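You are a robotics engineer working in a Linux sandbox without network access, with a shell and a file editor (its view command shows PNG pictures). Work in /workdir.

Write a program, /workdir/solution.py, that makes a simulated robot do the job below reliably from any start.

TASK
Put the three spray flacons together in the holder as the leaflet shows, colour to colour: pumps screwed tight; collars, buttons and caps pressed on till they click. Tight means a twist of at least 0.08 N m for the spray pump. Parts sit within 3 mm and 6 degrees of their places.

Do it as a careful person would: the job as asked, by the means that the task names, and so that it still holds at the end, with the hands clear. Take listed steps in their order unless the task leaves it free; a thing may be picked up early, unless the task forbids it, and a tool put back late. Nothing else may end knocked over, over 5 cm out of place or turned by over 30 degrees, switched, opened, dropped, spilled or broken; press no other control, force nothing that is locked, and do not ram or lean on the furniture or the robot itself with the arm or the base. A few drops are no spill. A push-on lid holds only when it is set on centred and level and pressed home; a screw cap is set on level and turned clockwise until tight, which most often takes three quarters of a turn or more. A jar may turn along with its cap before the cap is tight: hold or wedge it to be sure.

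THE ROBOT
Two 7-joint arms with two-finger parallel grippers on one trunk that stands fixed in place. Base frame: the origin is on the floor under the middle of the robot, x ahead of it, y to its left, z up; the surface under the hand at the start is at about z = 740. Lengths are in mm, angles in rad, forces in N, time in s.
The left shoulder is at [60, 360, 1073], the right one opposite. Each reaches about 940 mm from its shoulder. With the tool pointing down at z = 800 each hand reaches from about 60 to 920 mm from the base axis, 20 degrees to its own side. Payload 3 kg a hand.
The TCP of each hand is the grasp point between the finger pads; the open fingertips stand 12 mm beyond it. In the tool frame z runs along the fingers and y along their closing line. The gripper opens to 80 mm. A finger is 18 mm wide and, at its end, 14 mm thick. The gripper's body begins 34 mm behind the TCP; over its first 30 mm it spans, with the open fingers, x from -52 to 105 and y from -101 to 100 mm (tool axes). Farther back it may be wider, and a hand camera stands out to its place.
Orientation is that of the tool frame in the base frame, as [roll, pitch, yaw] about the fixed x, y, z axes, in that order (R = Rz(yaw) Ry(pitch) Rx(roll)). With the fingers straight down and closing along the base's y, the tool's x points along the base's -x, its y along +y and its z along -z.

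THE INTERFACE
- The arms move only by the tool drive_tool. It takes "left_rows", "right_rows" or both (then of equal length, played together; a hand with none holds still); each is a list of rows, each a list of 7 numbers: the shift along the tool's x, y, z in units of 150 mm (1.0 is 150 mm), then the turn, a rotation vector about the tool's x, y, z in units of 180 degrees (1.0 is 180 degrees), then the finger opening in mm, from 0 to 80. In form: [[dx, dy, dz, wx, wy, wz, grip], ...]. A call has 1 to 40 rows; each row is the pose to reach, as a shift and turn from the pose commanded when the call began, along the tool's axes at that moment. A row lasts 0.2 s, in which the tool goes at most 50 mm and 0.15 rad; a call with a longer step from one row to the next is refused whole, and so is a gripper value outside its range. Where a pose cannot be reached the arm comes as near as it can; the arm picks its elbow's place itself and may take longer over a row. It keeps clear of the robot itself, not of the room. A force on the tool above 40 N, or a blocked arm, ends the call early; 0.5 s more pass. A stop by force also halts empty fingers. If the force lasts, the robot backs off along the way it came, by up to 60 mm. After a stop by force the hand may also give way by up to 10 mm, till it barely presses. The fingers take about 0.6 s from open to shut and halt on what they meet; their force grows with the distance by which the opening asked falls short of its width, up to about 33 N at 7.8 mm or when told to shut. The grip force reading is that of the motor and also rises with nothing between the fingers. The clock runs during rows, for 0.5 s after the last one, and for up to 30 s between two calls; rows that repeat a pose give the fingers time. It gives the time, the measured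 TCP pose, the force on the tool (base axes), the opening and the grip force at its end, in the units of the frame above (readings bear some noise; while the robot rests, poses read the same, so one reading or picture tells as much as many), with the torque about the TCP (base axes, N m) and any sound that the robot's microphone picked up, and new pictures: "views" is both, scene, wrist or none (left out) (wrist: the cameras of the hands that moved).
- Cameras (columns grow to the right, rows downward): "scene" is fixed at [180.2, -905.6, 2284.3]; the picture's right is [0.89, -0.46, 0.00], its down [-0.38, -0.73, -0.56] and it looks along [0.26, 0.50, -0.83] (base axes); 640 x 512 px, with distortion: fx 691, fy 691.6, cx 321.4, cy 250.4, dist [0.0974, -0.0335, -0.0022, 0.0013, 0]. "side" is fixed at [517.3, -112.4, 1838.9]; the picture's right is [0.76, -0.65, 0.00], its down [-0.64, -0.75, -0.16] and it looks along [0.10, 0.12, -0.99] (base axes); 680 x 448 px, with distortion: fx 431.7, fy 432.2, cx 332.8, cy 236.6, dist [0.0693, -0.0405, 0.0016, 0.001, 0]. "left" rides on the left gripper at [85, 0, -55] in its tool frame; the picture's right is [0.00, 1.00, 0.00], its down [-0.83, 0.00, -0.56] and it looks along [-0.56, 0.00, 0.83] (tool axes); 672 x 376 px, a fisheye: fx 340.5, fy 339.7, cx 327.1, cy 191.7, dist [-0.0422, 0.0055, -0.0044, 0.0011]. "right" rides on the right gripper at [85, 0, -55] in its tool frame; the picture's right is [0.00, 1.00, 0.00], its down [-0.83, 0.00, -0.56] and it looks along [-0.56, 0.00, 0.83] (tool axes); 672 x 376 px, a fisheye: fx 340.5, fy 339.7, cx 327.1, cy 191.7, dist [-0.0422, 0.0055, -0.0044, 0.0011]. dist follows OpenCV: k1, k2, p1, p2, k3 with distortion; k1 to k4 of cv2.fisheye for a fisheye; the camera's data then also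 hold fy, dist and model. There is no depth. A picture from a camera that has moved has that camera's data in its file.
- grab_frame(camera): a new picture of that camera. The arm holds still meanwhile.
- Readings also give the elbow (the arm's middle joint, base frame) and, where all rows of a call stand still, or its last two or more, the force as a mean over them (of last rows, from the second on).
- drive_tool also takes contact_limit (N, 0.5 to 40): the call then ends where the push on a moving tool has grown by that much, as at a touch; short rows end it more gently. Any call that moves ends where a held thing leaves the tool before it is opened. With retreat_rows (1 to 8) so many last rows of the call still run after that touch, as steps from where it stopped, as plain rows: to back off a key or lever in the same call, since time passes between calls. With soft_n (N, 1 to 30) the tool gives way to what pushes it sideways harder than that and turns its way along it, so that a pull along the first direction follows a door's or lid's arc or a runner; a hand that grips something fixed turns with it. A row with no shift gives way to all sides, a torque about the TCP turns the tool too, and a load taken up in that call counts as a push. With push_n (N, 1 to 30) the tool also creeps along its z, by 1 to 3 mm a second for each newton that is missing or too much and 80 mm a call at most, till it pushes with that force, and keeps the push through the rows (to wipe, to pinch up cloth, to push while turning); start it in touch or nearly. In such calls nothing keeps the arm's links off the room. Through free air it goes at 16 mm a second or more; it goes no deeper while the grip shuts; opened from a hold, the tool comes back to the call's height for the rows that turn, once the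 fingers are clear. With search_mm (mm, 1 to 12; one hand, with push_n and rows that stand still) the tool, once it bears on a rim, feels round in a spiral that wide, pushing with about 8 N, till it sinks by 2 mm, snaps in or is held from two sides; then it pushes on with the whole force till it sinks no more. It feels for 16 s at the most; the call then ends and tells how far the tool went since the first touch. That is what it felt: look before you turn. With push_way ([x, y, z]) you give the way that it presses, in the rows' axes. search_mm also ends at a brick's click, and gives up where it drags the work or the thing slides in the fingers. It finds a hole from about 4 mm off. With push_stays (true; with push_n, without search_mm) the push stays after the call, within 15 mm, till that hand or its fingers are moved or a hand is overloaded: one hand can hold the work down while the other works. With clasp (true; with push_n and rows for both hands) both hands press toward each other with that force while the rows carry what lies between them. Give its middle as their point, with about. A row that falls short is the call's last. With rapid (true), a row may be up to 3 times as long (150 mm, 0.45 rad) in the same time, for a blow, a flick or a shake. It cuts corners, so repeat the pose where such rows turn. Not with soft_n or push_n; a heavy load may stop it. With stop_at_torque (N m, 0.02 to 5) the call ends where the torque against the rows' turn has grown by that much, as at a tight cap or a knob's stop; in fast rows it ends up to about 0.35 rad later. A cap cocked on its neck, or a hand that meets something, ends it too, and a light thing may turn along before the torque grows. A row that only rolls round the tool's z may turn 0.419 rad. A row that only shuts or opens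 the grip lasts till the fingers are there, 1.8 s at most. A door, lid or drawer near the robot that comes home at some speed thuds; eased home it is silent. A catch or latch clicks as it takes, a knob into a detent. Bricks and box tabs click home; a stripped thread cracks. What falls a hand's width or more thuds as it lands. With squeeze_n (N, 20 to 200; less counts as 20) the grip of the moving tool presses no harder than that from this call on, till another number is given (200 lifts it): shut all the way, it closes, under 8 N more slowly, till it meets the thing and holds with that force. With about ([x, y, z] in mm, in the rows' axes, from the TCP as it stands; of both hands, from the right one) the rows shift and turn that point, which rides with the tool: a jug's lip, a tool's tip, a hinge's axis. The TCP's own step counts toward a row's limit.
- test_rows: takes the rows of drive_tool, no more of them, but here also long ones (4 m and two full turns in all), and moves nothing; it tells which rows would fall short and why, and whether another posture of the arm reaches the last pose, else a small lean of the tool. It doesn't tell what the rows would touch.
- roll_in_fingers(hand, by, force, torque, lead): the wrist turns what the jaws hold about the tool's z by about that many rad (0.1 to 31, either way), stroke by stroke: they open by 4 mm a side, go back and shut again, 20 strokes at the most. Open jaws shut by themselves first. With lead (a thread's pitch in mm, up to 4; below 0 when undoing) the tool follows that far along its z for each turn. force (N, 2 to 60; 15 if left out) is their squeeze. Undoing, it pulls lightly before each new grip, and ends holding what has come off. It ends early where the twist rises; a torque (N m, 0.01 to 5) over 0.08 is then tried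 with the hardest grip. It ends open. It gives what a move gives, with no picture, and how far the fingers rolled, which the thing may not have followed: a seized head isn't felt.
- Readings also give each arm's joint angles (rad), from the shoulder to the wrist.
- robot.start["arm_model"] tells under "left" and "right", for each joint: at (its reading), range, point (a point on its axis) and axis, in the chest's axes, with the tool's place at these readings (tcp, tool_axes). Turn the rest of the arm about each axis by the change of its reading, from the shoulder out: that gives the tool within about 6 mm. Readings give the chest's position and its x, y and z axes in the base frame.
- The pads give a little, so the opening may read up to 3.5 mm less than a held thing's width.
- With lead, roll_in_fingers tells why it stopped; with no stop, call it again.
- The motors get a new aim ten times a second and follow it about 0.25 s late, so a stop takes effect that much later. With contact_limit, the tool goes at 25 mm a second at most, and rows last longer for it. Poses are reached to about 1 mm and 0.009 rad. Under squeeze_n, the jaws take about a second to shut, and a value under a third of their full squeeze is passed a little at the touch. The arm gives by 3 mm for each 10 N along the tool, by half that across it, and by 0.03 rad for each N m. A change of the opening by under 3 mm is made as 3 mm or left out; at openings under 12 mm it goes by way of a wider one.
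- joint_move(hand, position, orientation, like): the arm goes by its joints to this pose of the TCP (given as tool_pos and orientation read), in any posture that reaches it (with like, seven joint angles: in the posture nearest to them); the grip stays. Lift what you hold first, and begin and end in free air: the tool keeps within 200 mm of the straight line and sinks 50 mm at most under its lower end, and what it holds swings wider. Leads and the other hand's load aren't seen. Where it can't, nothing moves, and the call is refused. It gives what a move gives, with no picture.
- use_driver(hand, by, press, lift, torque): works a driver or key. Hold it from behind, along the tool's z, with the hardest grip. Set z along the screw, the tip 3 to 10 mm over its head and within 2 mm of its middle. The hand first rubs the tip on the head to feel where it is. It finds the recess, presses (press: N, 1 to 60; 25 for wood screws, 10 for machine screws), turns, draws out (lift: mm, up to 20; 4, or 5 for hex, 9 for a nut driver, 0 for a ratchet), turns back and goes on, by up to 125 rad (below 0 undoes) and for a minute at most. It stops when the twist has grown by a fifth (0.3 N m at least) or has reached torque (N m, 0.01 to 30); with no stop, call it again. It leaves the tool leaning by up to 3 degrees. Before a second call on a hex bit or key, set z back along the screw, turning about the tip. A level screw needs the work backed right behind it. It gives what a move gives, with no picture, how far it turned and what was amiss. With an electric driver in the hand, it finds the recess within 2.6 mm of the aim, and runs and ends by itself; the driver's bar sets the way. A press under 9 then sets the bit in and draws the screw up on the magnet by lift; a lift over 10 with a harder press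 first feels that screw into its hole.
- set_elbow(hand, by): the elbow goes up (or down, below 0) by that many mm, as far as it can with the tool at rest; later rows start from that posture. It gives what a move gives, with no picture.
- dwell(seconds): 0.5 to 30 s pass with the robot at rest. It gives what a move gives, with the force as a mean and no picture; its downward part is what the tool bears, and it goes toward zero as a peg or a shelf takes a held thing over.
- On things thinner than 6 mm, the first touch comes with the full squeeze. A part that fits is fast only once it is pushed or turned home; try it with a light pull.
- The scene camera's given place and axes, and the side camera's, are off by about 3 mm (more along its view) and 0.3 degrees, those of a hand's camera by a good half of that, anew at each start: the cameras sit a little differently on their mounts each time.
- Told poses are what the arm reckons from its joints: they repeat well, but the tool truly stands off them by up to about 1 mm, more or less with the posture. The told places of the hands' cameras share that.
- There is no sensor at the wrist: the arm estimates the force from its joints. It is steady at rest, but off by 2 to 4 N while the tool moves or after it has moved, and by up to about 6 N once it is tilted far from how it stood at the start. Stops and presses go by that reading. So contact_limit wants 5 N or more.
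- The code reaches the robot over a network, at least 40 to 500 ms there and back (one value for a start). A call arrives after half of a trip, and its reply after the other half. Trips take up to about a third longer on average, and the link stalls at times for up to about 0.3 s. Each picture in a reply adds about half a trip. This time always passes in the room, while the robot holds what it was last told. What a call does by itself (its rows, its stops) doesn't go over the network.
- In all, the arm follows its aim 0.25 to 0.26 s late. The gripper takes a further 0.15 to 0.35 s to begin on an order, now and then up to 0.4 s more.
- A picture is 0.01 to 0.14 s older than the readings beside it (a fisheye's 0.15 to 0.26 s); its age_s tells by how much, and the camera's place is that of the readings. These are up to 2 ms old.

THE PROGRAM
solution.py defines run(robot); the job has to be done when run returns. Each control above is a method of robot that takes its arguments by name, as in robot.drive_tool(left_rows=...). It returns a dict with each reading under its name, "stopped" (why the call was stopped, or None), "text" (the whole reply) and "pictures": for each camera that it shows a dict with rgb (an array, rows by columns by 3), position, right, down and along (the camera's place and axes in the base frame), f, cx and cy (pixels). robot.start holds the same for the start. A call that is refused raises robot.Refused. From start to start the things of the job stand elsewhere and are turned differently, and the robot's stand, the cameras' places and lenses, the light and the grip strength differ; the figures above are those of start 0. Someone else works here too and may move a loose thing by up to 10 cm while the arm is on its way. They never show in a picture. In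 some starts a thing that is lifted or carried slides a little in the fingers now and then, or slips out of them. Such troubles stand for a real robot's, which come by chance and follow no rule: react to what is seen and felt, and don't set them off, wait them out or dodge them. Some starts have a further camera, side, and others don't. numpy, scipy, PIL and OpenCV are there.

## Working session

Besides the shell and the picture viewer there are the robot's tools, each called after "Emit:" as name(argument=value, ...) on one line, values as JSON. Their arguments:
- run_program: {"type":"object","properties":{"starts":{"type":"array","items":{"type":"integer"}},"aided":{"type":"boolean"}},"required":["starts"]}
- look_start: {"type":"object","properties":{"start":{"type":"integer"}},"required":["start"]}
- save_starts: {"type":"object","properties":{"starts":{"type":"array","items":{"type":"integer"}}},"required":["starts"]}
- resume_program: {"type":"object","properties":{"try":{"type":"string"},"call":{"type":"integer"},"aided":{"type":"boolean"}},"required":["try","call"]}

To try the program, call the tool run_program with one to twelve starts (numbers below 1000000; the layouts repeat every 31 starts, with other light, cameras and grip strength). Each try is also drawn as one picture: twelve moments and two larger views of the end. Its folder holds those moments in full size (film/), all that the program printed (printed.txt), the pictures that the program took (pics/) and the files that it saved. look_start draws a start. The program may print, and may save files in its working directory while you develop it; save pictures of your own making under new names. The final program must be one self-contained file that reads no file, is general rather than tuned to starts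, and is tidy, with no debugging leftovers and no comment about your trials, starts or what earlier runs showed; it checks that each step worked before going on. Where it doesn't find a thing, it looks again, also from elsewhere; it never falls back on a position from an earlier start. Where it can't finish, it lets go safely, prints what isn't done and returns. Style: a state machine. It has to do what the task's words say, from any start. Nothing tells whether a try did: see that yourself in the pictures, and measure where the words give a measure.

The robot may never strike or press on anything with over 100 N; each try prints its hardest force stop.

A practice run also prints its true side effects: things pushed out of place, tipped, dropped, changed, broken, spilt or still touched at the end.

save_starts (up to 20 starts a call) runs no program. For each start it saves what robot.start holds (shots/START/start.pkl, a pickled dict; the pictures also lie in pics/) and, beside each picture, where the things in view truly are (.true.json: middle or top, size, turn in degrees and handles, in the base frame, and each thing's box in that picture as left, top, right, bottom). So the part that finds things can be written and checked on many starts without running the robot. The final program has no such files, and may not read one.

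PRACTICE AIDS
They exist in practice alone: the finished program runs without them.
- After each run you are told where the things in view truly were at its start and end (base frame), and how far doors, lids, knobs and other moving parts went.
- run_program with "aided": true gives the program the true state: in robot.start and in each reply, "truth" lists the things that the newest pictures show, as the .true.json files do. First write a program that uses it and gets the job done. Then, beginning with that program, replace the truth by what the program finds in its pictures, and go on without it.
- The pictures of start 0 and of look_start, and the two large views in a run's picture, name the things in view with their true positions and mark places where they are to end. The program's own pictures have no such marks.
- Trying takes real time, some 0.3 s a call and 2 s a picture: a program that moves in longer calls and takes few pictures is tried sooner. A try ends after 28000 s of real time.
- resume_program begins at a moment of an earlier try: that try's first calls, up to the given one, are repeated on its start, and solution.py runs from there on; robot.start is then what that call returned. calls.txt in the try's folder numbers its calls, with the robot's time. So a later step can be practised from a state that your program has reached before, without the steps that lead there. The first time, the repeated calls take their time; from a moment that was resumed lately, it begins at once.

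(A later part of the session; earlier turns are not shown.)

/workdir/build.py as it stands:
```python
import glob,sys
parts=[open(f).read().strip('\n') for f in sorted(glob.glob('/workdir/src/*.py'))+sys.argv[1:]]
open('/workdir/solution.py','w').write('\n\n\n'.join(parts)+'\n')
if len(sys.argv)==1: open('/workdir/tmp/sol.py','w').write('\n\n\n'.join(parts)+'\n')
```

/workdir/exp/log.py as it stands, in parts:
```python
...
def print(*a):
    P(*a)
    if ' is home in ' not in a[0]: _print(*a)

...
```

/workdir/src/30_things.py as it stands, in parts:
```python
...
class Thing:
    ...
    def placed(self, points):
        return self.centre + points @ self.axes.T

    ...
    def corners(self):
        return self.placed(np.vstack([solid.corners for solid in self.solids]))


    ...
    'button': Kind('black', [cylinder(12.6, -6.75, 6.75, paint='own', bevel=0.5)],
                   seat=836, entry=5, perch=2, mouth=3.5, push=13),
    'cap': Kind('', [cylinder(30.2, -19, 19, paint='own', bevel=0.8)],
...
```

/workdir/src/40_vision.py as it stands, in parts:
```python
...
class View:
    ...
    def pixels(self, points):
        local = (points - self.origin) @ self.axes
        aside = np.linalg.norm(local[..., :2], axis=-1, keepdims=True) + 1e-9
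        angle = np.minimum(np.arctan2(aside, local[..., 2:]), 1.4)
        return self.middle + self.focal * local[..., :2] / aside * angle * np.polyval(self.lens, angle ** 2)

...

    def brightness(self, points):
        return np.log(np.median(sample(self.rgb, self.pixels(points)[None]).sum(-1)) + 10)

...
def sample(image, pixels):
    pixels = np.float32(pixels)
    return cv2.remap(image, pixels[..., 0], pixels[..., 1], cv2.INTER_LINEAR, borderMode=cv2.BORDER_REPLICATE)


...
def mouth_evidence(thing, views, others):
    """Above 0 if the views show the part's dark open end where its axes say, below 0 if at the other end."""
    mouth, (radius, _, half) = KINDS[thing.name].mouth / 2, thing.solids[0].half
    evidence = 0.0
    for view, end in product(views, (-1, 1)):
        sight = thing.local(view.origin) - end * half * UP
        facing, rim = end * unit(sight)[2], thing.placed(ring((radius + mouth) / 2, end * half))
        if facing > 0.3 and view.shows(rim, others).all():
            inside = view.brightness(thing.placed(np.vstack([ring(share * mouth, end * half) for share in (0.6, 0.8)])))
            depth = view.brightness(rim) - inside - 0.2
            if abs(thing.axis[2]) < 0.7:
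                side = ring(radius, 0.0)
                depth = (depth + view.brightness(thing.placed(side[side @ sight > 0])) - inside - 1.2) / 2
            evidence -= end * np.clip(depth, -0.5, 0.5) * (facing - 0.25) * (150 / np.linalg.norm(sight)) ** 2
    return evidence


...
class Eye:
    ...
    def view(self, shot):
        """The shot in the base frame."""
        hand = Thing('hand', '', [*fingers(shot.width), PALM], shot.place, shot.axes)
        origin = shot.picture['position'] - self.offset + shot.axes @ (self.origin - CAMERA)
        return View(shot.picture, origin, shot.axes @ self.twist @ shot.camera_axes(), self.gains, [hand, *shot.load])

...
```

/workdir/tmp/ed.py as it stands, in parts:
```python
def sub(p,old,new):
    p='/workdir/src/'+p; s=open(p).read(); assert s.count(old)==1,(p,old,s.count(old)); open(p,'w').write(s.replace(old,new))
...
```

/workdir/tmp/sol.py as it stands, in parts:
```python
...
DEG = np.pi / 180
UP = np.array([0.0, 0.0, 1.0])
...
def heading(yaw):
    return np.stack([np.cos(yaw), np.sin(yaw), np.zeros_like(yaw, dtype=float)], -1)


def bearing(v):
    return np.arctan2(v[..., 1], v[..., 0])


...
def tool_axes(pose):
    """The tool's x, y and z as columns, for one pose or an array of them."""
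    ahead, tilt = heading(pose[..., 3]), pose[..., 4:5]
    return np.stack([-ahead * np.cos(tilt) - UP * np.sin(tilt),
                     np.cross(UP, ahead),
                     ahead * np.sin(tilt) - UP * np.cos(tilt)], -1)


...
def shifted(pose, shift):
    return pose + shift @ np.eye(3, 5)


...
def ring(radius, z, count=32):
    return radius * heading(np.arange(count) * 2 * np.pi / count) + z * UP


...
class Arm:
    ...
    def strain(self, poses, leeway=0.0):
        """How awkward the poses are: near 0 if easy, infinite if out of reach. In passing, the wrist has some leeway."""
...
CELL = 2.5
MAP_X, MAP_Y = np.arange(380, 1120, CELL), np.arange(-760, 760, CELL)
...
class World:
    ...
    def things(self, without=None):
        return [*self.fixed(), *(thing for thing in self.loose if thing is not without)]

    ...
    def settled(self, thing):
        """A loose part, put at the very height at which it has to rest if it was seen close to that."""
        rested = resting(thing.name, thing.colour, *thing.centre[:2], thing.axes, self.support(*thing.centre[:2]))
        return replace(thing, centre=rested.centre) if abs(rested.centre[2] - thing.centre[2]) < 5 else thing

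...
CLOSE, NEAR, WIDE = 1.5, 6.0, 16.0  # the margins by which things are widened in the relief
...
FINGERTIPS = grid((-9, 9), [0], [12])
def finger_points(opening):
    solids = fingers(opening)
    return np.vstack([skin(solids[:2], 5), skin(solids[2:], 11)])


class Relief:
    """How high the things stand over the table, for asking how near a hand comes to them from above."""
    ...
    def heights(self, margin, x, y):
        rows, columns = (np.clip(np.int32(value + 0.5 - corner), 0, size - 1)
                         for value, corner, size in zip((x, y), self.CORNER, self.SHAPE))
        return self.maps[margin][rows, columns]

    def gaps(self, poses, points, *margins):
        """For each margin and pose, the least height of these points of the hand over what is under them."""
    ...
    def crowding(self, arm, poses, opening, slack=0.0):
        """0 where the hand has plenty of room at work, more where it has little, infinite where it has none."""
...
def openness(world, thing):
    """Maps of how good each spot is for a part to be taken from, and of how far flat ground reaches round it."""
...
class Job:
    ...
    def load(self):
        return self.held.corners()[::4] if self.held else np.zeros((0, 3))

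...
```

```bash
cd /workdir; cat src/70_job.py; cat exp/log.py
```

```text
# ---------------------------------------------------------------- the job

SURVEYS = (     # places of the left hand, mirrored for the right, and the tilt in degrees
    ((520, 430, 1030, -5), (720, 430, 1030, -15), (720, 130, 1030, -15), (520, 130, 1030, -5)),
    ((540, 280, 980, 0), (620, 30, 980, -5), (770, 260, 990, -10), (680, 520, 990, -10)))
PUMP_SQUEEZE, FULL_SQUEEZE = 28.0, 200.0
SURE = 0.08                         # the evidence from which a part's open end counts as known
SPARE_TURNS = 1.0                   # how much further a pump is turned than its height calls for
AIM_SHIFTS = (0.0, -2.0, 2.0)       # along the line of sight, for one try after another at a seat
MAX_TROUBLES = 25


class Job:
    """The state machine: each state is a method that does one step, checks it, and returns the next state."""

    def __init__(self, robot):
        self.robot = robot
        self.arms = [Arm(robot, 'left'), Arm(robot, 'right')]
        self.world = World()
        self.pocket = None          # the pocket, and
        self.thing = None           # the loose part, that the present step is about
        self.move = None
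        self.held = None            # the part in the hand, in the tool's frame
        self.tries = Counter()
        self.abandoned = set()

    def run(self):
        state = self.survey
        while state:
            try:
                state = state()
            except (Trouble, self.robot.Refused) as trouble:
                print(f'Trouble: {trouble}.')
                state = self.recover if self.again('anything', MAX_TROUBLES) else self.finish

    def again(self, what, limit):
        """Count a try at something; True while it has not been tried too often."""
        self.tries[what] += 1
        return self.tries[what] <= limit

    # ------------------------------------------------------------ moving and looking

    def use(self, arm):
        """Work with this arm, the other out of its way."""
        for other in self.arms:
            if other is not arm:
                other.park()
        if abs(arm.joints[2]) > 0.7:
            arm.park()
        self.arm = arm
        return arm

    def carried(self):
        """The held part in the base frame."""
        arm = self.arm
        return replace(self.held, centre=arm.place + arm.axes @ self.held.centre, axes=arm.axes @ self.held.axes)

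    def load(self):
        return self.held.corners()[::4] if self.held else np.zeros((0, 3))

    def go(self, goal):
        """Take the hand over everything else to a pose in free air."""
        arm = self.arm
        arrived = arm.follow(Relief(self.world.things()).route(arm, goal, self.load()))
        if not arrived or arm.miss(goal)[0] > 2.5 and not arm.move(goal):
            raise Trouble(f'the {arm.name} hand was stopped ({arm.stopped})')
        if np.any(np.array(arm.miss(goal)) > (3.0, 0.05)):
            raise Trouble(f'the {arm.name} hand did not get where it was sent')

    def hover(self, pose):
        """Go to just above a working pose."""
        self.go(Relief(self.world.things()).raised(self.arm, pose, self.load()))

    def look(self, pose):
        """Two shots of the place of a working pose, from above and behind it, one from either side."""
        arm, relief, shots = self.arm, Relief(self.world.things()), []
        _, across, along = tool_axes(pose).T
        for side in (-1, 1):
            spots = np.tile(shifted(pose, 32 * side * across - 35 * along + 30 * UP), (4, 1))
            spots[:, 4] *= 1, 0.85, 0.7, 0.5
            spots = arm.drawn_in(np.array([relief.raised(arm, spot, self.load(), 12.0) for spot in arm.drawn_in(spots)]))
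            self.go(spots[np.isfinite(arm.strain(spots, leeway=0.05)).argmax()])
            shots.append(arm.shot([self.carried()] if self.held else []))
        return shots

    def measure(self, pose):
        """Look at the present part from near a working pose, and note where it is now."""
        views = [self.arm.eye.view(shot) for shot in self.look(pose)]
        self.note(self.world.find_again(self.thing, views))
        return views

    def note(self, found):
        known, self.thing = self.thing, found
        self.world.swap(known, found)
        if not found:
            raise Trouble(f'the {known} is not where it was')

    def release(self, thing):
        """Let go of the held part, which then lies as that thing does, and lift the hand clear of it."""
        self.arm.grip(self.arm.width + JAW_PLAY + 1)
        self.thing, self.held = thing, None
        self.world.swap(None, thing)
        self.lift()

    def lift(self):
        self.arm.rise(Relief(self.world.things()).raised(self.arm, self.arm.pose, self.load(), 10.0)[2])

    def holding(self):
        return bool(self.held) and self.arm.width > min(self.held.solids[0].size) - 4.5

    def check_hold(self):
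        if not self.holding():
            raise Trouble(f'the {self.held} is not between the fingers')

    def offset(self, thing, seat):
        """How far a part stands aside from its seat and above it, and by what angle it leans."""
        shift = thing.centre - seat.centre
        return np.linalg.norm(shift[:2]), shift[2], np.arccos(np.clip(thing.axis[2], -1, 1))

    def perched(self, thing, seat):
        """Whether the part sits squarely on its seat, home or not."""
        aside, above, lean = self.offset(thing, seat)
        return aside < 3.5 and above < KINDS[thing.name].perch + 3.5 and lean < 0.2

    # ------------------------------------------------------------ states

    def survey(self):
        """Look over the whole table, and again from elsewhere if something is not found."""
        views = []
        for poses in SURVEYS:
            for arm in sorted(self.arms, key=lambda arm: arm.parked):
                self.use(arm).grip(OPEN)
                arm.park()
                shots = []
                for x, y, z, tilt in poses:
                    if not arm.move(np.array([x, arm.side * y, z, 0, tilt * DEG])):
                        raise Trouble(f'the {arm.name} hand was stopped ({arm.stopped})')
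                    shots.append(arm.shot())
                arm.eye = arm.eye or Eye(shots)
                views += map(arm.eye.view, shots)
            try:
                self.world.update(views)
                if not self.world.missing():
                    break
            except Trouble as trouble:
                print(f'Trouble: {trouble}.')
                if poses is SURVEYS[-1]:
                    return self.survey if self.again('survey', 2) else self.finish
        return self.choose

    def choose(self):
        """Pick the next step in the leaflet's order and a part for it; or a part that is in the way of those."""
        world = self.world
        seats = {pocket: world.next_part(pocket) for pocket in world.due(self.abandoned)}
        if not seats:
            return self.finish
        pairs = [(pocket, thing) for pocket, seat in seats.items() for thing in world.loose if str(thing) == str(seat)]
        pairs.sort(key=lambda pair: (not self.perched(pair[1], seats[pair[0]]), -seats[pair[0]].centre[0],
                                     pair[1].axis[2] < 0.9, pair[1].centre[0]))
        for self.pocket, self.thing in pairs:
            if state := self.first_step(seats[self.pocket]):
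                break
        else:
            state = self.make_room(pairs, seats)
        if self.again((seats[self.pocket].name, self.pocket), 14):
            return state
        self.abandoned.add(self.pocket)
        return self.choose

    def first_step(self, seat):
        """The state with which the present part sets out for its seat; None if no hand can take it there."""
        if self.perched(self.thing, seat):
            return self.tighten if seat.name == 'pump' else self.check
        if KINDS[seat.name].mouth and abs(self.thing.axis[2]) < 0.7 and self.thing.certainty < SURE:
            return self.inspect
        self.move = plan_move(self.arms, self.world, self.thing, seat)
        return self.move and self.approach

    def make_room(self, pairs, seats):
        for self.pocket, wanted in pairs:
            for self.thing in blockers(self.arms, self.world, wanted):
                self.move = plan_move(self.arms, self.world, self.thing, None)
                if self.move:
                    return self.approach
        for self.pocket, self.thing in pairs:
            if plan_nudge(self.arms, self.world, self.thing):
                return self.nudge
        seat, *_ = seats.values()
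        if not self.again(('search', seat.name), 2):
            self.abandoned.update(seats)
        raise Trouble(f'no {seat.name} that is due is to be seen where a hand can take it')

    def inspect(self):
        """Look into the ends of a lying part until it is clear which one is open."""
        for end in (-self.thing.axis, self.thing.axis, -self.thing.axis):
            arm, pose = plan_inspection(self.arms, self.world, self.thing, np.sign(end @ self.thing.axis))
            self.use(arm).grip(OPEN)
            self.go(pose)
            self.note(self.world.find_again(self.thing, [arm.eye.view(arm.shot())]))
            if self.thing.certainty > SURE or abs(self.thing.axis[2]) > 0.7:
                break
        self.thing.certainty = max(self.thing.certainty, SURE)
        return self.choose

    def nudge(self):
        """Shove a part that no grip can take into the open, with shut fingers."""
        arm, start, _ = plan_nudge(self.arms, self.world, self.thing)
        self.use(arm).grip(OPEN)
        self.measure(start)
        if stroke := plan_nudge([arm], self.world, self.thing):
            _, start, end = stroke
            arm.grip(0)
            self.hover(start)
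            if arm.feel(start):
                arm.feel(end, step=3)
            self.lift()
        return self.survey

    def approach(self):
        """Measure the part from close by, and plan the carry again with that."""
        before = self.move
        self.use(before.arm).grip(OPEN)
        self.measure(before.pick)
        self.move = plan_move(self.arms, self.world, self.thing, before.seat, before)
        if not self.move or self.thing.axis @ before.thing.axis < 0.7:
            return self.choose
        alike = self.move.arm is before.arm and np.abs(wrap(self.move.pick[3:] - before.pick[3:])).max() < 40 * DEG
        return self.pick if alike else self.approach if self.again(('approach', self.pocket), 12) else self.choose

    def pick(self):
        move, arm, thing = self.move, self.arm, self.move.thing
        arm.grip(move.width + JAW_PLAY)
        self.hover(move.pick)
        arm.feel(move.pick)
        if arm.miss(move.pick)[0] > 3.0:
            raise Trouble(f'the fingers met something on their way to the {thing}')
        arm.grip(0, squeeze_n=PUMP_SQUEEZE if thing.name == 'pump' else FULL_SQUEEZE)
        self.world.swap(self.thing)
        self.held = replace(thing, centre=(thing.centre - arm.place) @ arm.axes * [1, 0, 1], axes=arm.axes.T @ thing.axes)
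        self.check_hold()
        if arm.width > move.width + 2:
            raise Trouble(f'the fingers did not close on the {thing} as they should')
        arm.follow([shifted(arm.pose, 8 * UP)], step=8)
        self.lift()
        self.check_hold()
        return self.aim if move.goal is move.seat else self.set_down

    def placing(self, goal):
        """The pose that brings the held part to a goal, close to the planned one."""
        held, arm = self.held, self.arm
        grip = Grips(held.axes.T[None], (-held.centre @ held.axes)[None], np.array([arm.width + 1]), np.zeros(1))
        poses, costs = (values[0] for values in stances(arm, Relief(self.world.things()), goal, grip, slack=1.0))
        costs = costs + (wrap(poses[:, 3] - self.move.place[3]) / (25 * DEG)) ** 2
        if not np.isfinite(costs.min()):
            raise Trouble(f'the {held} cannot be put in place as it is held')
        return poses[costs.argmin()]

    def set_down(self):
        """Put the part on a free spot, from where it can be taken in a better way."""
        self.hover(self.move.place)
        self.arm.feel(shifted(self.move.place, -(DROP + 1) * UP), step=3)
        self.check_hold()
        self.release(replace(self.move.goal, certainty=self.held.certainty))
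        return self.choose

    def aim(self):
        """Measure both the held part and its seat, with the hand close to where it will work."""
        world, arm = self.world, self.arm
        shots = self.look(self.move.place)
        self.check_hold()
        views = [arm.eye.view(shot) for shot in shots]
        holder = world.fit_holder(world.holder, views, 3.0)
        if holder.score < BARELY:
            raise Trouble('the holder is not where it was')
        world.holder, base = holder, None
        if world.mounted[self.pocket]:
            base = fitted(world.stack(self.pocket), views, [1, 1, 0.5, 0, 0, 0.02], [holder], (4, 2, 2))
            if base.score < BARELY:
                raise Trouble(f'the {self.pocket} flacon does not look as it should')
        self.held = measured_in_hand(self.held, [arm.eye.close_view(shot) for shot in shots])
        self.move.place = self.placing(world.next_part(self.pocket, base))
        return self.mount

    def mount(self):
        """Lower the part on to its seat, and press it home if it clicks on."""
        arm, kind, misses = self.arm, KINDS[self.held.name], self.tries[self.held.name, self.pocket, 'miss']
        place = shifted(self.move.place, AIM_SHIFTS[misses % 3] * heading(self.move.place[3]))
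        clicks, caught = arm.clicks, place[2] + kind.perch + 2.5
        self.hover(place)
        if arm.feel(shifted(place, (kind.entry + 3) * UP)):
            arm.feel(shifted(place, kind.perch * UP), step=2.5)
            arm.push(TOUCH, rows=3)
            self.check_hold()
            if arm.place[2] < place[2] - 3.5:
                raise Trouble(f'the {self.held} finds nothing to sit on')
            if kind.push and arm.place[2] < caught:
                arm.push(kind.push, soft_n=3)
            if arm.clicks == clicks and (kind.push or arm.place[2] > caught):
                arm.push(max(kind.push, 8), search_mm=3)
        self.check_hold()
        if arm.clicks == clicks and arm.place[2] > caught:
            self.lift()
            self.tries[self.held.name, self.pocket, 'miss'] += 1
            if misses % 3 < 2:
                return self.aim
            raise Trouble(f'the {self.held} does not go on to its seat')
        self.release(squared(self.carried()))
        return self.mounted() if arm.clicks > clicks else self.tighten if self.thing.name == 'pump' else self.check

    def height_on_seat(self, pose):
        """How far above its seat the present part stands, or None if it does not sit on it squarely."""
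        world = self.world
        views = [self.arm.eye.view(shot) for shot in self.look(pose)]
        holder = world.fit_holder(world.holder, views, 3.0)
        if holder.score < BARELY:
            raise Trouble('the holder is not where it was')
        world.holder = holder
        seat = world.next_part(self.pocket)
        self.note(world.find_again(self.thing, views, seat))
        return self.offset(self.thing, seat)[1] if self.perched(self.thing, seat) else None

    def mounted(self):
        self.world.mounted[self.pocket].append(self.thing.name)
        self.world.swap(self.thing)
        print(f'The {self.thing} is home in the {self.pocket} pocket.')
        return self.choose

    def check(self):
        """See whether the part is home."""
        arm, pose = plan_push(self.arms, self.world, self.thing, self.arm)
        self.use(arm).grip(OPEN)
        height = self.height_on_seat(pose)
        if height is None:
            return self.choose
        return self.push_home if KINDS[self.thing.name].push and height > 1.2 else self.mounted()

    def push_home(self):
        """Press a part that is not quite home with the fingertips."""
        arm, pose = plan_push(self.arms, self.world, self.thing, self.arm)
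        clicks = arm.clicks
        self.use(arm).grip(self.thing.solids[0].size[1] / 2)
        self.hover(pose)
        arm.feel(shifted(pose, -2 * UP), step=2.5)
        arm.push(min(KINDS[self.thing.name].push + 6, 30), soft_n=3)
        self.lift()
        return self.mounted() if arm.clicks > clicks else self.choose

    def tighten(self):
        """Screw the pump down, stroke by stroke, until it stands on its seat and the fingers slip round it."""
        world, seat = self.world, self.world.next_part(self.pocket)
        arm, start, angle = plan_stroke(self.arms, Relief(world.things(self.thing)), seat)
        middle = start - np.eye(5)[3] * angle / 2
        self.use(arm).grip(OPEN)
        before = self.height_on_seat(middle)
        if before is None:
            return self.choose
        start[:3] = self.thing.centre + (start[2] - seat.centre[2] - before + 0.5) * UP
        width = self.thing.solids[0].size[0]
        arm.grip(width + JAW_PLAY)
        self.hover(start)
        if not arm.feel(start):
            raise Trouble('the fingers met something beside the pump')
        arm.grip(0, squeeze_n=PUMP_SQUEEZE)
        turns = max(before, 0) / PITCH + SPARE_TURNS
        for left in reversed(range(int(np.ceil(turns * 2 * np.pi / angle)))):
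            turned = abs(arm.width - width) < 3.5 and arm.spin(-angle, width + JAW_PLAY)
            if not turned or left and not arm.spin(angle, 0):
                arm.grip(width + JAW_PLAY)
                raise Trouble('the pump could not be turned')
        self.lift()
        arm.grip(OPEN)
        after = self.height_on_seat(middle)
        tight = after is not None and after < 1.2 and before - after < turns * PITCH - 1.2
        return self.mounted() if tight else self.choose

    def put_back(self):
        """Set down what the hand still holds where it was taken from, and raise the hand."""
        try:
            if self.holding():
                self.lift()
            if self.holding():
                self.hover(self.move.pick)
                self.arm.feel(self.move.pick)
        finally:
            if self.holding():
                self.release(replace(squared(self.carried()), certainty=0.0))
            self.held = None
        self.arm.rise(950)

    def recover(self):
        self.put_back()
        return self.survey

    def finish(self):
        """Clear the hands away and tell what is left undone."""
        for step in (self.put_back, self.arm.park, *(arm.park for arm in self.arms)):
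            try:
                step()
            except (Trouble, self.robot.Refused) as trouble:
                print(f'Trouble: {trouble}.')
        undone = [f'{name} ({pocket} pocket)' for name in KINDS for pocket in COLOURS if name not in self.world.mounted[pocket]]
        print('Not done: ' + ', '.join(undone) + '.' if undone else 'All three flacons are put together.')


def run(robot):
    Job(robot).run()
# ---------------------------------------------------------------- dev logging
import pickle, time, traceback, sys
np.set_printoptions(precision=1, suppress=True, linewidth=220)
LOG = {'shots': [], 'states': [], 'calls': []}
CLOCK = {'t': 0.0, 'calls': 0, 'truth': None}
RESUME = None
STOP_AT = None
MAX_TROUBLES = 7

def P(*a):
    if 'f' not in CLOCK: CLOCK['f'] = open('log.txt', 'w')
    _print('[%d %.0f]' % (CLOCK['calls'], CLOCK['t']), *a, flush=True, file=CLOCK['f'])

_print = print
def print(*a):
    P(*a)
    if ' is home in ' not in a[0]: _print(*a)

def fp(p):
    return '(%.1f %.1f %.1f | %.0f %.0f)' % (*p[:3], np.degrees(wrap(p[3])), np.degrees(p[4]))

def ft(t):
    if t is None: return 'None'
    return '%s %s ax%s sc%.2f ce%.2f' % (t, t.centre, np.array2string(t.axis, precision=2), t.score, t.certainty)

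def vs_truth(t):
    if t is None or not CLOCK['truth']: return ''
    c = [x for x in CLOCK['truth'] if x['name'].split()[-1] == t.name]
    if not c: return ''
    m = t.placed(np.array([0, 0, {'flacon': 5.5, 'pump': -22.5, 'holder': 13}.get(t.name, 0)]))
    x = min(c, key=lambda x: np.linalg.norm(m - x['centre']))
    return ' ERR%s tilt%s' % (m - x['centre'], x['tilt'])

class Spy:
    def __init__(self, robot):
        self._r = robot; self.start = robot.start; self.Refused = robot.Refused
    def __getattr__(self, name):
        f = getattr(self._r, name)
        def call(**kw):
            CLOCK['calls'] += 1
            try:
                r = f(**kw)
            except self.Refused as e:
                P('REFUSED', name, str(e)[:300]); raise
            CLOCK['t'] = r.get('time', CLOCK['t'])
            if r.get('truth') is not None and name == 'grab_frame': CLOCK['truth'] = r['truth']
            opts = {k: v for k, v in kw.items() if k not in ('left_rows', 'right_rows', 'camera', 'like', 'position', 'orientation', 'hand', 'push_way')}
            if name == 'drive_tool':
                h = 'left' if 'left_rows' in kw else 'right'
                LOG['calls'].append((CLOCK['calls'], CLOCK.get('state'), h, kw[h + '_rows'][-1], opts, {k[len(h) + 1:]: v for k, v in r.items() if k.startswith(h)}, r.get('stopped')))
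                if opts or r.get('stopped') or r.get('heard') or CLOCK.get('state') == 'tighten' and not any(kw[h + '_rows'][-1][:3]):
                    P('   ', h[0], len(kw[h + '_rows']), ' '.join('%s=%s' % (k[:6], v) for k, v in opts.items()), '->', np.array(r[h + '_tool_pos']), 'F', np.array(r[h + '_wrist_force']), 'Mz', r[h + '_moment'][2], 'w', r[h + '_grip_width'],
                      ('STOP ' + str(r['stopped']).split('):')[-1][:70]) if r.get('stopped') else '', ('HEARD ' + str(r['heard'])) if r.get('heard') else '')
            elif r.get('stopped') or r.get('heard'):
                P('   ', name, r.get('stopped'), r.get('heard'))
            return r
        return call

import types
_m = sys.modules['sol'] = types.ModuleType('sol')
for _k, _v in list(globals().items()):
    if isinstance(_v, type) and _v.__module__ == __name__:
        _v.__module__ = 'sol'; setattr(_m, _k, _v)

def _getstate(self):
    return {k: v for k, v in self.__dict__.items() if k != 'robot'}
Arm.__getstate__ = _getstate

def after(owner, name, tell):
    f = owner[name] if isinstance(owner, dict) else getattr(owner, name)
    def g(*a, **k):
        t0 = time.process_time(); r = f(*a, **k); tell(r, time.process_time() - t0, *a, **k); return r
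    g.__name__ = name
    if isinstance(owner, dict): owner[name] = g
    else: setattr(owner, name, g)

def _shot(r, dt, arm, *a, **k):
    LOG['shots'].append(dict(call=CLOCK['calls'], hand=arm.name, truth=CLOCK['truth'], state=CLOCK.get('state'),
                             shot=replace(r, picture={k: v for k, v in r.picture.items() if k != 'rgb'})))
after(Arm, 'shot', _shot)
def _update(r, dt, w, *a, **k):
    P('  update %.0fs' % dt, 'missing', w.missing(), 'holder', w.holder.centre, '%.0f' % np.degrees(bearing(w.holder.axes[:, 0])), '%.2f' % w.holder.score)
    if not CLOCK.get('updated') or w.missing():
        for t in w.loose: P('     ', ft(t))
    CLOCK['updated'] = True
after(World, 'update', _update)
after(World, 'find_again', lambda r, dt, w, known, *a, **k: P('  seen', ft(r), 'moved', '' if r is None else r.centre - known.centre, vs_truth(r)))
def _holder(r, dt, w, h, *a, **k):
    if CLOCK.get('state') != 'survey': P('  holder', r.centre, '%.1f sc%.2f' % (np.degrees(bearing(r.axes[:, 0])), r.score), 'moved', r.centre - h.centre, vs_truth(r))
after(World, 'fit_holder', _holder)
after(globals(), 'measured_in_hand', lambda r, dt, held, *a, **k: P('  in hand', ft(r), 'shift', r.centre - held.centre, 'turn', np.degrees(Rotation.from_matrix(r.axes @ held.axes.T).as_rotvec())))
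after(globals(), 'plan_move', lambda m, dt, *a, **k: P('  plan', 'None' if m is None else '%s %s -> %s w%.0f cost %.1f %s %.1fs' % (m.arm.name, fp(m.pick), fp(m.place), m.width, m.cost, '' if m.goal is m.seat else 'BENCH' if m.seat else 'ASIDE', dt)))
after(globals(), 'plan_stroke', lambda r, dt, *a, **k: P('  stroke', r[0].name, fp(r[1]), np.degrees(r[2])))
after(Job, 'placing', lambda r, dt, job, goal: P('  placing', fp(r), 'goal', goal.centre, 'base-pocket', (goal.centre - job.world.pocket(job.pocket))[:2]))
after(Job, 'height_on_seat', lambda r, dt, job, *a: P('  HEIGHT', None if r is None else round(r, 2)))

def _run(self, state=None):
    state = state or self.survey
    while state:
        CLOCK['state'] = state.__name__
        LOG['states'].append((CLOCK['calls'], state.__name__, pickle.dumps({k: v for k, v in self.__dict__.items() if k != 'robot'})))
        if state.__name__ != 'choose': P(state.__name__.upper(), self.pocket, self.thing or '', 'j3 %.1f' % self.arm.joints[2])
        if STOP_AT and STOP_AT(self, state.__name__): return
        try:
            state = state()
        except (Trouble, self.robot.Refused) as trouble:
            print(f'TROUBLE {CLOCK["state"]} {CLOCK["calls"]}: {trouble}.')
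            state = self.recover if self.again('anything', MAX_TROUBLES) else self.finish

def run(robot):
    spy = Spy(robot)
    try:
        if RESUME:
            call, name, blob = RESUME
            job = Job.__new__(Job); job.__dict__.update(pickle.loads(blob)); job.robot = spy; CLOCK['calls'] = call
            for arm in job.arms: arm.robot = spy
            _run(job, getattr(job, name))
        else:
            _run(Job(spy))
    except Exception:
        print(traceback.format_exc())
    finally:
        LOG['shots'] = pickle.dumps(LOG['shots'])
        import gzip; pickle.dump(LOG, gzip.open('log.pkl.gz', 'wb', 1))
        P('cpu %.0f' % time.process_time(), 'module', __name__)
```

```bash
cd /workdir/tmp; cat q15.py; echo ------; cat q16.py; echo ------; cat jobsim.py; echo -----; cat lg.py; cat ed.py
```

```text
# mouth evidence per close view, for the attitude that the part turned out to have
from lg import *
import sol
from collections import defaultdict
def evidence(thing, views, others, mouth, pct):
    (radius, _, half) = thing.solids[0].half; mouth/=2; out=[]
    br=lambda view,points,p=50: np.log(np.percentile(sample(view.rgb, view.pixels(points)[None]).sum(-1),p) + 10)
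    for view, end in product(views, (-1, 1)):
        sight = thing.local(view.origin) - end * half * UP
        facing, rim = end * unit(sight)[2], thing.placed(ring((radius + mouth) / 2, end * half))
        if facing > 0.3 and view.shows(rim, others).all():
            inside = br(view,thing.placed(np.vstack([ring(share * mouth, end * half) for share in (0.6, 0.8)])),pct)
            depth = br(view,rim) - inside - 0.2
            if abs(thing.axis[2]) < 0.7:
                side = ring(radius, 0.0)
                depth = (depth + br(view,thing.placed(side[side @ sight > 0])) - inside - 1.2) / 2
            out.append((end,depth))
    return out
S=defaultdict(list)
for d in sorted(glob.glob('/workdir/runs/02[02]*')):
    r=Run(d.split('/')[-1])
    for (c,st,_),(c2,st2,_) in zip(r.states,r.states[1:]):
        if st not in('inspect','approach') or st2=='recover': continue
        j=r.job(c2,st2); t=j.thing
        if t is None or t.name!='button': continue
        views=[r.view(k) for k in r.calls(c+1,c2)]
        for k,(m,p) in enumerate(((KINDS[t.name].mouth,50),(4,50),(3.4,50))):
            for end,depth in evidence(t,views,j.world.things(t),m,p): S[t.name,'up' if abs(t.axis[2])>.7 else 'lying',end,k].append(depth)
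for k,v in sorted(S.items()): print(k,len(v),np.sort(v) if len(v)<14 else np.percentile(v,[0,5,25,50,75,95,100]))
------
from jobsim import *
arms,w,t,seat=pickle.load(open('case6.pkl','rb')); t.certainty=1
print(sim(w,arms,True))
------
# planning only: python jobsim.py [-r] S...   (-r: scatter the small parts at random)
from plansim import *
import plansim
def scatter(w,rng):
    for t in list(w.loose):
        if t.name in('flacon','pump') and rng.random()<.8: continue
        for _ in range(200):
            x,y=t.centre[:2]+rng.uniform(-90,90,2)
            ways=attitudes(t.name); k=rng.integers(len(ways)) if t.name!='pump' else 1
            ax=turn(rng.uniform(0,7)*UP)@ways[k][0]
            if k==0 and KINDS[t.name].mouth and rng.random()<.3: ax=ax*[1,-1,-1]
            n=resting(t.name,t.colour,x,y,ax,w.support(x,y)); r=Relief(w.things(t)); c=n.corners()
            pts=np.vstack([c,n.placed(np.linspace(-1,1,9)[:,None]*UP*n.solids[0].half[2]),(c+n.centre)/2])
            h=r.heights(CLOSE,pts[:,0],pts[:,1])
            if np.ptp(h)<.1 and h.max()<750 and w.table[np.abs(MAP_X-x).argmin(),np.abs(MAP_Y-y).argmin()] and min(np.linalg.norm(n.centre-[60,s*360,1073]) for s in(1,-1))<915: break
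        else: continue
        w.swap(t,n)
def sim(w,arms,verbose):
    j=Job.__new__(Job); j.arms,j.world,j.tries,j.abandoned,j.held=arms,w,Counter(),set(),None; out=[]
    f=lambda p:'%s %4d %3d'%(p[:3],np.degrees(wrap(p[3])),np.degrees(p[4]))
    while True:
        t0=time.time()
        try: st=j.choose().__name__
        except Trouble as e:
            left=[(str(t),t.centre,t.axis*10) for t in w.loose if t.name==w.next_part(w.due(set())[0]).name]
            out.append('!!!%s'%left); break
        if st=='finish': break
        if st=='choose': out.append('!!abandon'); continue
        if st=='inspect':
            try: plan_inspection(arms,w,j.thing,-1)
            except Trouble as e: out.append('!!inspect')
            j.thing.certainty=1; continue
        if st=='nudge':
            arm,a,b=plan_nudge(arms,w,j.thing); t=j.thing; way=unit(b[:3]-a[:3]); c=t.centre+way*max((b[:3]-t.centre)@way+9+t.solids[0].half[1],0)
            if verbose: print('nudge',t,t.centre,t.axis*10,arm.name,f(a),f(b),'%.1fs'%(time.time()-t0))
            out.append('%sNUDGE%.0f'%(t.name[:2],np.linalg.norm(c-t.centre))); w.swap(t,replace(resting(t.name,t.colour,*c[:2],t.axes,w.support(*c[:2])),certainty=1)); continue
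        m=j.move; thing=j.thing; name=thing.name; arm=m.arm
        if verbose: print('%-13s %-5s %s -> %s w%.0f cost %.1f %s %.1fs'%(thing,m.arm.name,f(m.pick),f(m.place),m.width,m.cost,'' if m.goal is m.seat else 'BENCH',time.time()-t0))
        j.arm=arm; at(arm,np.array([*(PARK*[1,arm.side,1]),0,0])); arm.width=80; j.held=None
        def go(goal):
            Relief(w.things()).route(arm,goal,j.load()); at(arm,goal)
        j.go=go; arm.shot=lambda *a:None
        try:
            j.look(m.pick); arm.width=m.width+9; j.hover(m.pick)
        except Trouble as e: out.append('!!route1')
        w.swap(thing); ax=tool_axes(m.pick); j.held=replace(thing,centre=(thing.centre-m.pick[:3])@ax,axes=ax.T@thing.axes); arm.width=m.width
        at(arm,arm.drawn_in(Relief(w.things()).raised(arm,m.pick,j.load(),10),MAX_STRETCH-.1))
        try:
            if m.goal is m.seat: j.look(m.place); j.placing(m.goal)
            j.hover(m.place)
        except Trouble as e: out.append('!!route2 %s'%e)
        j.held=None
        out.append('%s%s%.0f%s'%(name[:2],m.arm.name[0].upper(),m.cost,'' if m.goal is m.seat else '>' if m.seat else '~'))
        if m.goal is not m.seat: w.swap(None,replace(m.goal,certainty=1)); continue
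        try:
            if name=='pump':
                a,s,ang=plan_stroke(arms,Relief(w.things()),m.seat); out.append('(%s%d,%d)'%(a.name[0],np.degrees(ang),np.degrees(s[4])))
            else: plan_push(arms,w,m.seat,arm)
        except Trouble as e: out.append('!!%s'%e)
        w.mounted[j.pocket].append(name)
    return out
if __name__=='__main__':
    a=[x for x in sys.argv[1:] if x!='-r']
    for s in map(int,a):
        t=time.time(); rng=np.random.default_rng(s); w=world_for(s%31,rng)
        if '-r' in sys.argv: scatter(w,rng)
        print(s,*sim(w,arms_for(s%31),len(a)==1),'%.0fs'%(time.time()-t),flush=True)
-----
import pickle,gzip,glob,sys,cv2,numpy as np
sys.path.insert(0,'/workdir/tmp')
from sol import *
from data import crop,draw
from mont import mont
np.set_printoptions(precision=2,suppress=True,linewidth=200)
class Run:
    def __init__(s,r):
        s.dir=sorted(glob.glob(f'/workdir/runs/{r}*'))[0]; L=pickle.load(gzip.open(s.dir+'/log.pkl.gz')); s.states=L['states']; s.shots={x['call']:x for x in pickle.loads(L['shots'])}
        s.files=dict(zip(sorted(s.shots),sorted([f for f in glob.glob(s.dir+'/pics/*.png') if '/000_' not in f],key=lambda f:int(f.split('/')[-1].split('_')[0]))))
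        s.eyes={a.name:a.eye for a in s.job(10**6).arms}
    def job(s,call,name=None):
        c,n,b=[x for x in s.states if x[0]<=call and name in(None,x[1])][-1]
        j=Job.__new__(Job); j.__dict__.update(pickle.loads(b)); j.state=n; j.call=c; return j
    def shot(s,c):
        x=s.shots[c]
        if 'rgb' not in x['shot'].picture: x['shot'].picture['rgb']=cv2.imread(s.files[c])[:,:,::-1].copy()
        return x['shot']
    def view(s,c): return s.eyes[s.shots[c]['hand']].view(s.shot(c))
    def close(s,c): return s.eyes[s.shots[c]['hand']].close_view(s.shot(c))
    def calls(s,a,b): return [c for c in s.shots if a<=c<=b]
def gaps_on(im,v,t,P,half,S,others=(),reach=3):
    o=v.pixels(np.array(P,float)).round().astype(int)-half
    f=outline_gaps(t,v,Screens([*others,*v.screens]),reach)
    for row in f:
        u=(v.pixels(row[:3])-o)*S+(S-1)/2; w=row[7]; cv2.circle(im,tuple(u.round().astype(int)),2,(0,int(255*w),int(255*(1-w))),-1)
    return im
def show(items,out='/workdir/tmp/o.png',cols=4,half=50,S=3):
    ims=[gaps_on(crop(v,t.centre,half,S),v,t,t.centre,half,S,o) for v,t,*o2 in items for o in [o2[0] if o2 else ()]]
    while len(ims)%cols: ims.append(np.zeros_like(ims[0]))
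    cv2.imwrite(out,np.vstack([np.hstack(ims[i:i+cols]) for i in range(0,len(ims),cols)]))
def sub(p,old,new):
    p='/workdir/src/'+p; s=open(p).read(); assert s.count(old)==1,(p,old,s.count(old)); open(p,'w').write(s.replace(old,new))
def cut(p,a,b,new):
    p='/workdir/src/'+p; s=open(p).read(); i=s.index(a); j=s.index(b,i); open(p,'w').write(s[:i]+new+s[j:])
H,G,A,T,V,S,W,P,J='00_head.py 10_geometry.py 20_arm.py 30_things.py 40_vision.py 50_survey.py 55_world.py 60_planning.py 70_job.py'.split()
```

```bash
cd /workdir/tmp; cat > e6.py <<'EOF'
from ed import *
sub(T,"mouth=3.5, push=13","mouth=5, push=13")
sub(V,"""    def brightness(self, points):
        return np.log(np.median(sample(self.rgb, self.pixels(points)[None]).sum(-1)) + 10)""","""    def brightness(self, points, percentile=50):
        return np.log(np.percentile(sample(self.rgb, self.pixels(points)[None]).sum(-1), percentile) + 10)""")
sub(V,"""            inside = view.brightness(thing.placed(np.vstack([ring(share * mouth, end * half) for share in (0.6, 0.8)])))
""","""            hole = thing.placed(np.vstack([ring(share * mouth, end * half) for share in (0.6, 0.8)]))
            inside = view.brightness(hole, 50 if mouth > 5 else 30)     # a small hole need not fill the spot
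""")
EOF
python e6.py; cd ..; python build.py; cd tmp; sed -i 's/for k,(m,p) in enumerate(.*/for k,(m,p) in enumerate(((5,30),)):/' q15.py; python q15.py; cat plansim.py
```

```text
('button', 'lying', -1, 0) 5 [0.53 0.6  0.7  0.91 0.92]
('button', 'lying', 1, 0) 3 [-0.36 -0.29 -0.28]
('button', 'up', 1, 0) 83 [-0.24 -0.23 -0.21 -0.19 -0.18 -0.16 -0.12]
import sys,pickle,json,glob,time
sys.path.insert(0,'/workdir/tmp')
from sol import *
np.set_printoptions(precision=0,suppress=True,linewidth=200)
class R: pass
def arms_for(s):
    r=R(); r.start=pickle.load(open(f'/workdir/shots/{s}/start.pkl','rb')); return [Arm(r,'left'),Arm(r,'right')]
def world_for(s,rng):
    th={}
    for f in glob.glob(f'/workdir/shots/{s}/pics/*.true.json'):
        for t in json.load(open(f))['things']: th[(t['name'],tuple(t['centre']))]=t
    w=World(); T=list(th.values()); P=np.array([t['centre'] for t in T if 'pump' in t['name']]); yaw=[t['yaw'] for t in T if 'pump' in t['name']][0]*DEG
    c=P.mean(0); a=wrap(yaw+np.pi/2,np.pi); tc=c-75*heading(a)
    on=np.array([t['centre'] for t in T if t['name'].split()[-1] in('cap','collar','button') and t['foot_top_z'][0]>744]); off=np.array([t['centre'] for t in T if t['name'].split()[-1] in('cap','collar','button') and t['foot_top_z'][0]<744]).reshape(-1,3)
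    G=grid(np.arange(660,800,3),np.arange(-420,-120,3),[0]); dd=lambda X:(np.abs(X[None,:,:2]-G[:,None,:2])-[140,130]).max(-1)
    m=np.minimum((-dd(on)).min(1,initial=99),dd(off).min(1,initial=99)); g=G[(np.minimum(m,16)-np.hypot(G[:,0]-tc[0]+20,G[:,1]-tc[1]+600)/100).argmax()]
    w.furniture=[standing('leaflet','',LEAFLET,tc[0]+210,tc[1]-330,0.1),standing('tray','',TRAY,*tc[:2],a),standing('tray','',TRAY,*g[:2],0.),standing('rack','',RACK,*c[:2],yaw)]
    w.table=(MAP_X[:,None]>tc[0]-215)&(np.abs(MAP_Y-tc[1]+300)<630)&~covered(w.furniture[:1])
    for t in T:
        n=t['name'].split()[-1]; c=np.array(t['centre'],float); ax=turn(t['yaw']*DEG*UP)
        if n=='holder': w.holder=standing('holder','',HOLDER,*c[:2],t['yaw']*DEG); continue
        if t['tilt']: ax=turn(rng.uniform(0,7)*UP)@turn([0,np.pi/2,0])
        w.loose.append(resting(n,t['name'].split()[0] if n!='pump' else 'white',c[0],c[1],ax,806 if n=='pump' else w.support(*c[:2]) if w.holder else 746 if t['foot_top_z'][0]>744 else 740))
    return w
def at(arm,p):
    arm.place,arm.axes=p[:3].copy(),tool_axes(p); arm.joints=np.zeros(7); arm.joints[6]=arm.side*arm.posture(p)[3]
def sim(w,arms,verbose=True):
    out=[]
    for name in KINDS:
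        for pocket in sorted(COLOURS,key=lambda p:-w.pocket(p)[0]):
            seat=w.next_part(pocket); parts=sorted([t for t in w.loose if (t.name,t.colour)==(seat.name,seat.colour)],key=lambda t:(t.axis[2]<.9,t.centre[0])); thing=parts[0]
            if abs(thing.axis[2])<.7: plan_inspection(arms,w,thing,-1)
            for k in range(5):
                t0=time.time(); m=plan_move(arms,w,thing,seat)
                if not m: out.append(f'!!{name}'); print('FAIL',name,pocket,thing.centre,thing.axis*10); w.swap(thing); break
                f=lambda p:'%s %4d %3d'%(p[:3],np.degrees(wrap(p[3])),np.degrees(p[4]))
                if verbose: print('%-13s %-5s %s -> %s w%.0f cost %.1f %s %.1fs'%(thing,m.arm.name,f(m.pick),f(m.place),m.width,m.cost,'' if m.goal is m.seat else 'BENCH' if m.seat else 'ASIDE',time.time()-t0))
                w.swap(thing); rel=Relief(w.things()); ax=tool_axes(m.pick); load=((thing.corners()-m.pick[:3])@ax)[::4]; m.arm.width=m.width
                at(m.arm,rel.raised(m.arm,m.pick,load,10))
                try: rel.route(m.arm,rel.raised(m.arm,m.place,load),load)
                except Trouble as e: print('ROUTE',name,e)
                out.append('%s%s%.0f'%(name[:2] if k==0 else '>',m.arm.name[0].upper(),m.cost))
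                if m.goal is m.seat: break
                thing=m.goal; w.swap(None,thing)
            if name=='pump':
                a,st,ang=plan_stroke(arms,Relief(w.things()),seat); out.append('(%s%d,%d)'%(a.name[0],np.degrees(ang),np.degrees(st[4])))
            w.mounted[pocket].append(name)
    return out
if __name__=='__main__':
    if sys.argv[1]=='w':
        for k in sys.argv[2:]: sim(pickle.load(open(f'/workdir/tmp/w{k}.pkl','rb')),arms_for([6,9,25,3][int(k)]))
    else:
        for s in map(int,sys.argv[1:]):
            t=time.time(); print(s,*sim(world_for(s,np.random.default_rng(s)),arms_for(s),len(sys.argv)==2),'%.0fs'%(time.time()-t),flush=True)
```

```bash
cd /workdir/tmp; cat > q17.py <<'EOF'
from jobsim import *
import matplotlib
EOF
python -c "import matplotlib" 2>&1; cat > q17.py <<'EOF'
from jobsim import *
np.set_printoptions(precision=1)
arms,world,thing,seat=pickle.load(open('case6.pkl','rb')); thing.certainty=1
thing, merit = world.settled(thing), openness(world, thing)[0]
print(thing.centre,thing.axis,[ (t.name,t.centre,np.degrees(bearing(t.axes[:,0]))) for t in world.furniture])
others, itself, body = Relief(world.things(thing)), Relief([thing]), thing.corners()
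m=others.maps[CLOSE]; c=(thing.centre[:2]-Relief.CORNER).astype(int)
im=np.uint8(np.clip((np.maximum(m,itself.maps[CLOSE])[c[0]-150:c[0]+150,c[1]-150:c[1]+150]-740)**.5*25,0,255))
cv2.imwrite('o.png',cv2.resize(im[::-1,::-1],None,fx=2,fy=2,interpolation=0))
marks, floor, strokes = np.arange(-75, 110, 5.0), body[:, 2].min(), []
for way in np.arange(0, 360, 15) * DEG:
    line = marks[:, None] * heading(way)
    shifts = np.maximum(marks + 9 + thing.solids[0].half[1], 0)[:, None] * heading(way)
    x, y, _ = (body + shifts[:, None]).T
    passes = np.all(others.heights(CLOSE, x, y) < floor + 5, axis=0) | (marks < -5)
    rows, columns = np.int32(((thing.centre + shifts)[:, :2] - (MAP_X[0], MAP_Y[0])) / CELL).T
    gains = merit[rows, columns] - merit[rows[0], columns[0]] - marks / 5
    best=[]
    for arm, quarter, tilt in product(arms, range(4), np.arange(-40, 21, 20) * DEG):
        pose = np.r_[thing.centre[:2], min(thing.centre[2] - 3, floor + 7), way + quarter * 90 * DEG, tilt]
        tips = FINGERTIPS @ tool_axes(pose).T
        poses = shifted(pose, line - tips[tips[:, 2].argmin()] if tilt else line + 12 * UP)
        first = (itself.gaps(poses, finger_points(0), CLOSE)[0] < 0).argmax() - 2
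        a,b=arm.strain(poses),others.crowding(arm, poses, 0)
        best.append((int(np.cumprod(np.isfinite(a+b)[first:]).sum()),int(np.cumprod(np.isfinite(a)[first:]).sum()),arm.name[0],quarter,round(tilt/DEG),int(marks[first])))
    print(round(way/DEG),'passes to',marks[np.cumprod(passes).sum()-1],'gain',gains[15::4],max(best))
EOF
python q17.py
```

```text
Traceback (most recent call last):
  File "<string>", line 1, in <module>
    import matplotlib
ModuleNotFoundError: No module named 'matplotlib'
[ 834.8 -173.7  746.4] [ 0.2  1.  -0. ] [('leaflet', array([907.5, -50. , 740. ]), np.float64(-2.0)), ('tray', array([ 702.3, -325.7,  740. ]), np.float64(-0.05096876575040537)), ('tray', array([727.8, 256.9, 740. ]), np.float64(0.7795471284123898)), ('rack', array([802.5, 257.5, 740. ]), np.float64(89.99999999999999))]
0 passes to -10.0 gain [ -19.4  -35.2  -82.6 -119.9 -129.8 -137.3] (2, 7, 'r', 1, 0, -30)
15 passes to -10.0 gain [ -11.4  -28.7  -75.5 -114.9 -126.4 -133.4] (0, 18, 'r', 2, -20, -35)
30 passes to -10.0 gain [  -8.6  -22.5  -60.9  -99.3 -122.4 -128.5] (0, 18, 'r', 0, 20, -35)
45 passes to -10.0 gain [  -3.4   -3.9  -35.3  -70.6 -100.3 -123. ] (0, 20, 'r', 2, -40, -30)
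60 passes to -10.0 gain [  5.2  11.9  -7.4 -31.4 -55.4 -76. ] (0, 25, 'r', 2, -40, -30)
75 passes to -10.0 gain [  9.4  15.7   6.1  -7.7 -26.5 -36. ] (0, 28, 'r', 1, -40, -30)
90 passes to -10.0 gain [  6.7   9.4 -13.  -38.5 -64.9 -90.9] (0, 28, 'r', 3, 20, -30)
105 passes to -10.0 gain [   5.6    2.1  -28.2  -60.1  -91.7 -100.4] (0, 28, 'r', 3, 20, -30)
120 passes to -10.0 gain [  2.6  -3.7 -43.1 -81.6 -96.5 -97. ] (0, 29, 'r', 3, 20, -35)
135 passes to -10.0 gain [  0.7  -5.1 -42.9 -72.4 -84.2 -91.5] (0, 29, 'r', 3, 20, -35)
150 passes to -10.0 gain [ -1.2  -8.1 -21.6 -37.6 -35.  -29.1] (0, 28, 'r', 3, 20, -30)
165 passes to -10.0 gain [ -1.9  -9.1 -12.7  -8.9   0.5  13.8] (0, 28, 'r', 1, -40, -30)
180 passes to -10.0 gain [ -4.6 -10.3 -13.6 -10.4 -12.2 -11.6] (2, 23, 'r', 2, 20, -20)
195 passes to -10.0 gain [ -5.1 -11.4 -25.8 -45.8 -57.7 -62.2] (0, 19, 'r', 2, 20, -20)
210 passes to -10.0 gain [ -5.9 -12.7 -35.1 -47.6 -59.7 -91.3] (0, 26, 'r', 2, 20, -20)
225 passes to -10.0 gain [  -5.6  -15.   -24.8  -35.   -61.6 -102.1] (0, 29, 'r', 3, -40, -35)
240 passes to -10.0 gain [ -5.3 -10.8 -16.3 -21.9 -49.1 -78.3] (0, 29, 'r', 3, -20, -35)
255 passes to -10.0 gain [-13.8  -9.4 -15.3 -28.4 -47.7 -69.7] (2, 28, 'r', 1, 20, -30)
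270 passes to -10.0 gain [ -16.7  -23.1  -32.   -49.9  -76.4 -103. ] (0, 28, 'r', 3, -20, -30)
285 passes to -10.0 gain [-22.5 -37.2 -49.1 -56.3 -63.  -73.8] (0, 29, 'r', 3, -20, -35)
300 passes to -10.0 gain [ -22.7  -40.3  -50.   -58.2  -83.4 -106.1] (0, 29, 'r', 1, 20, -35)
315 passes to -10.0 gain [ -25.7  -41.   -50.2  -92.  -122.3 -140.5] (2, 29, 'r', 3, -40, -35)
330 passes to -10.0 gain [ -25.3  -41.3  -69.4 -112.4 -132.5 -140.5] (2, 22, 'r', 3, -40, -30)
345 passes to -10.0 gain [ -22.5  -39.4  -78.8 -119.2 -131.7 -139.6] (2, 12, 'r', 3, -20, -30)
```

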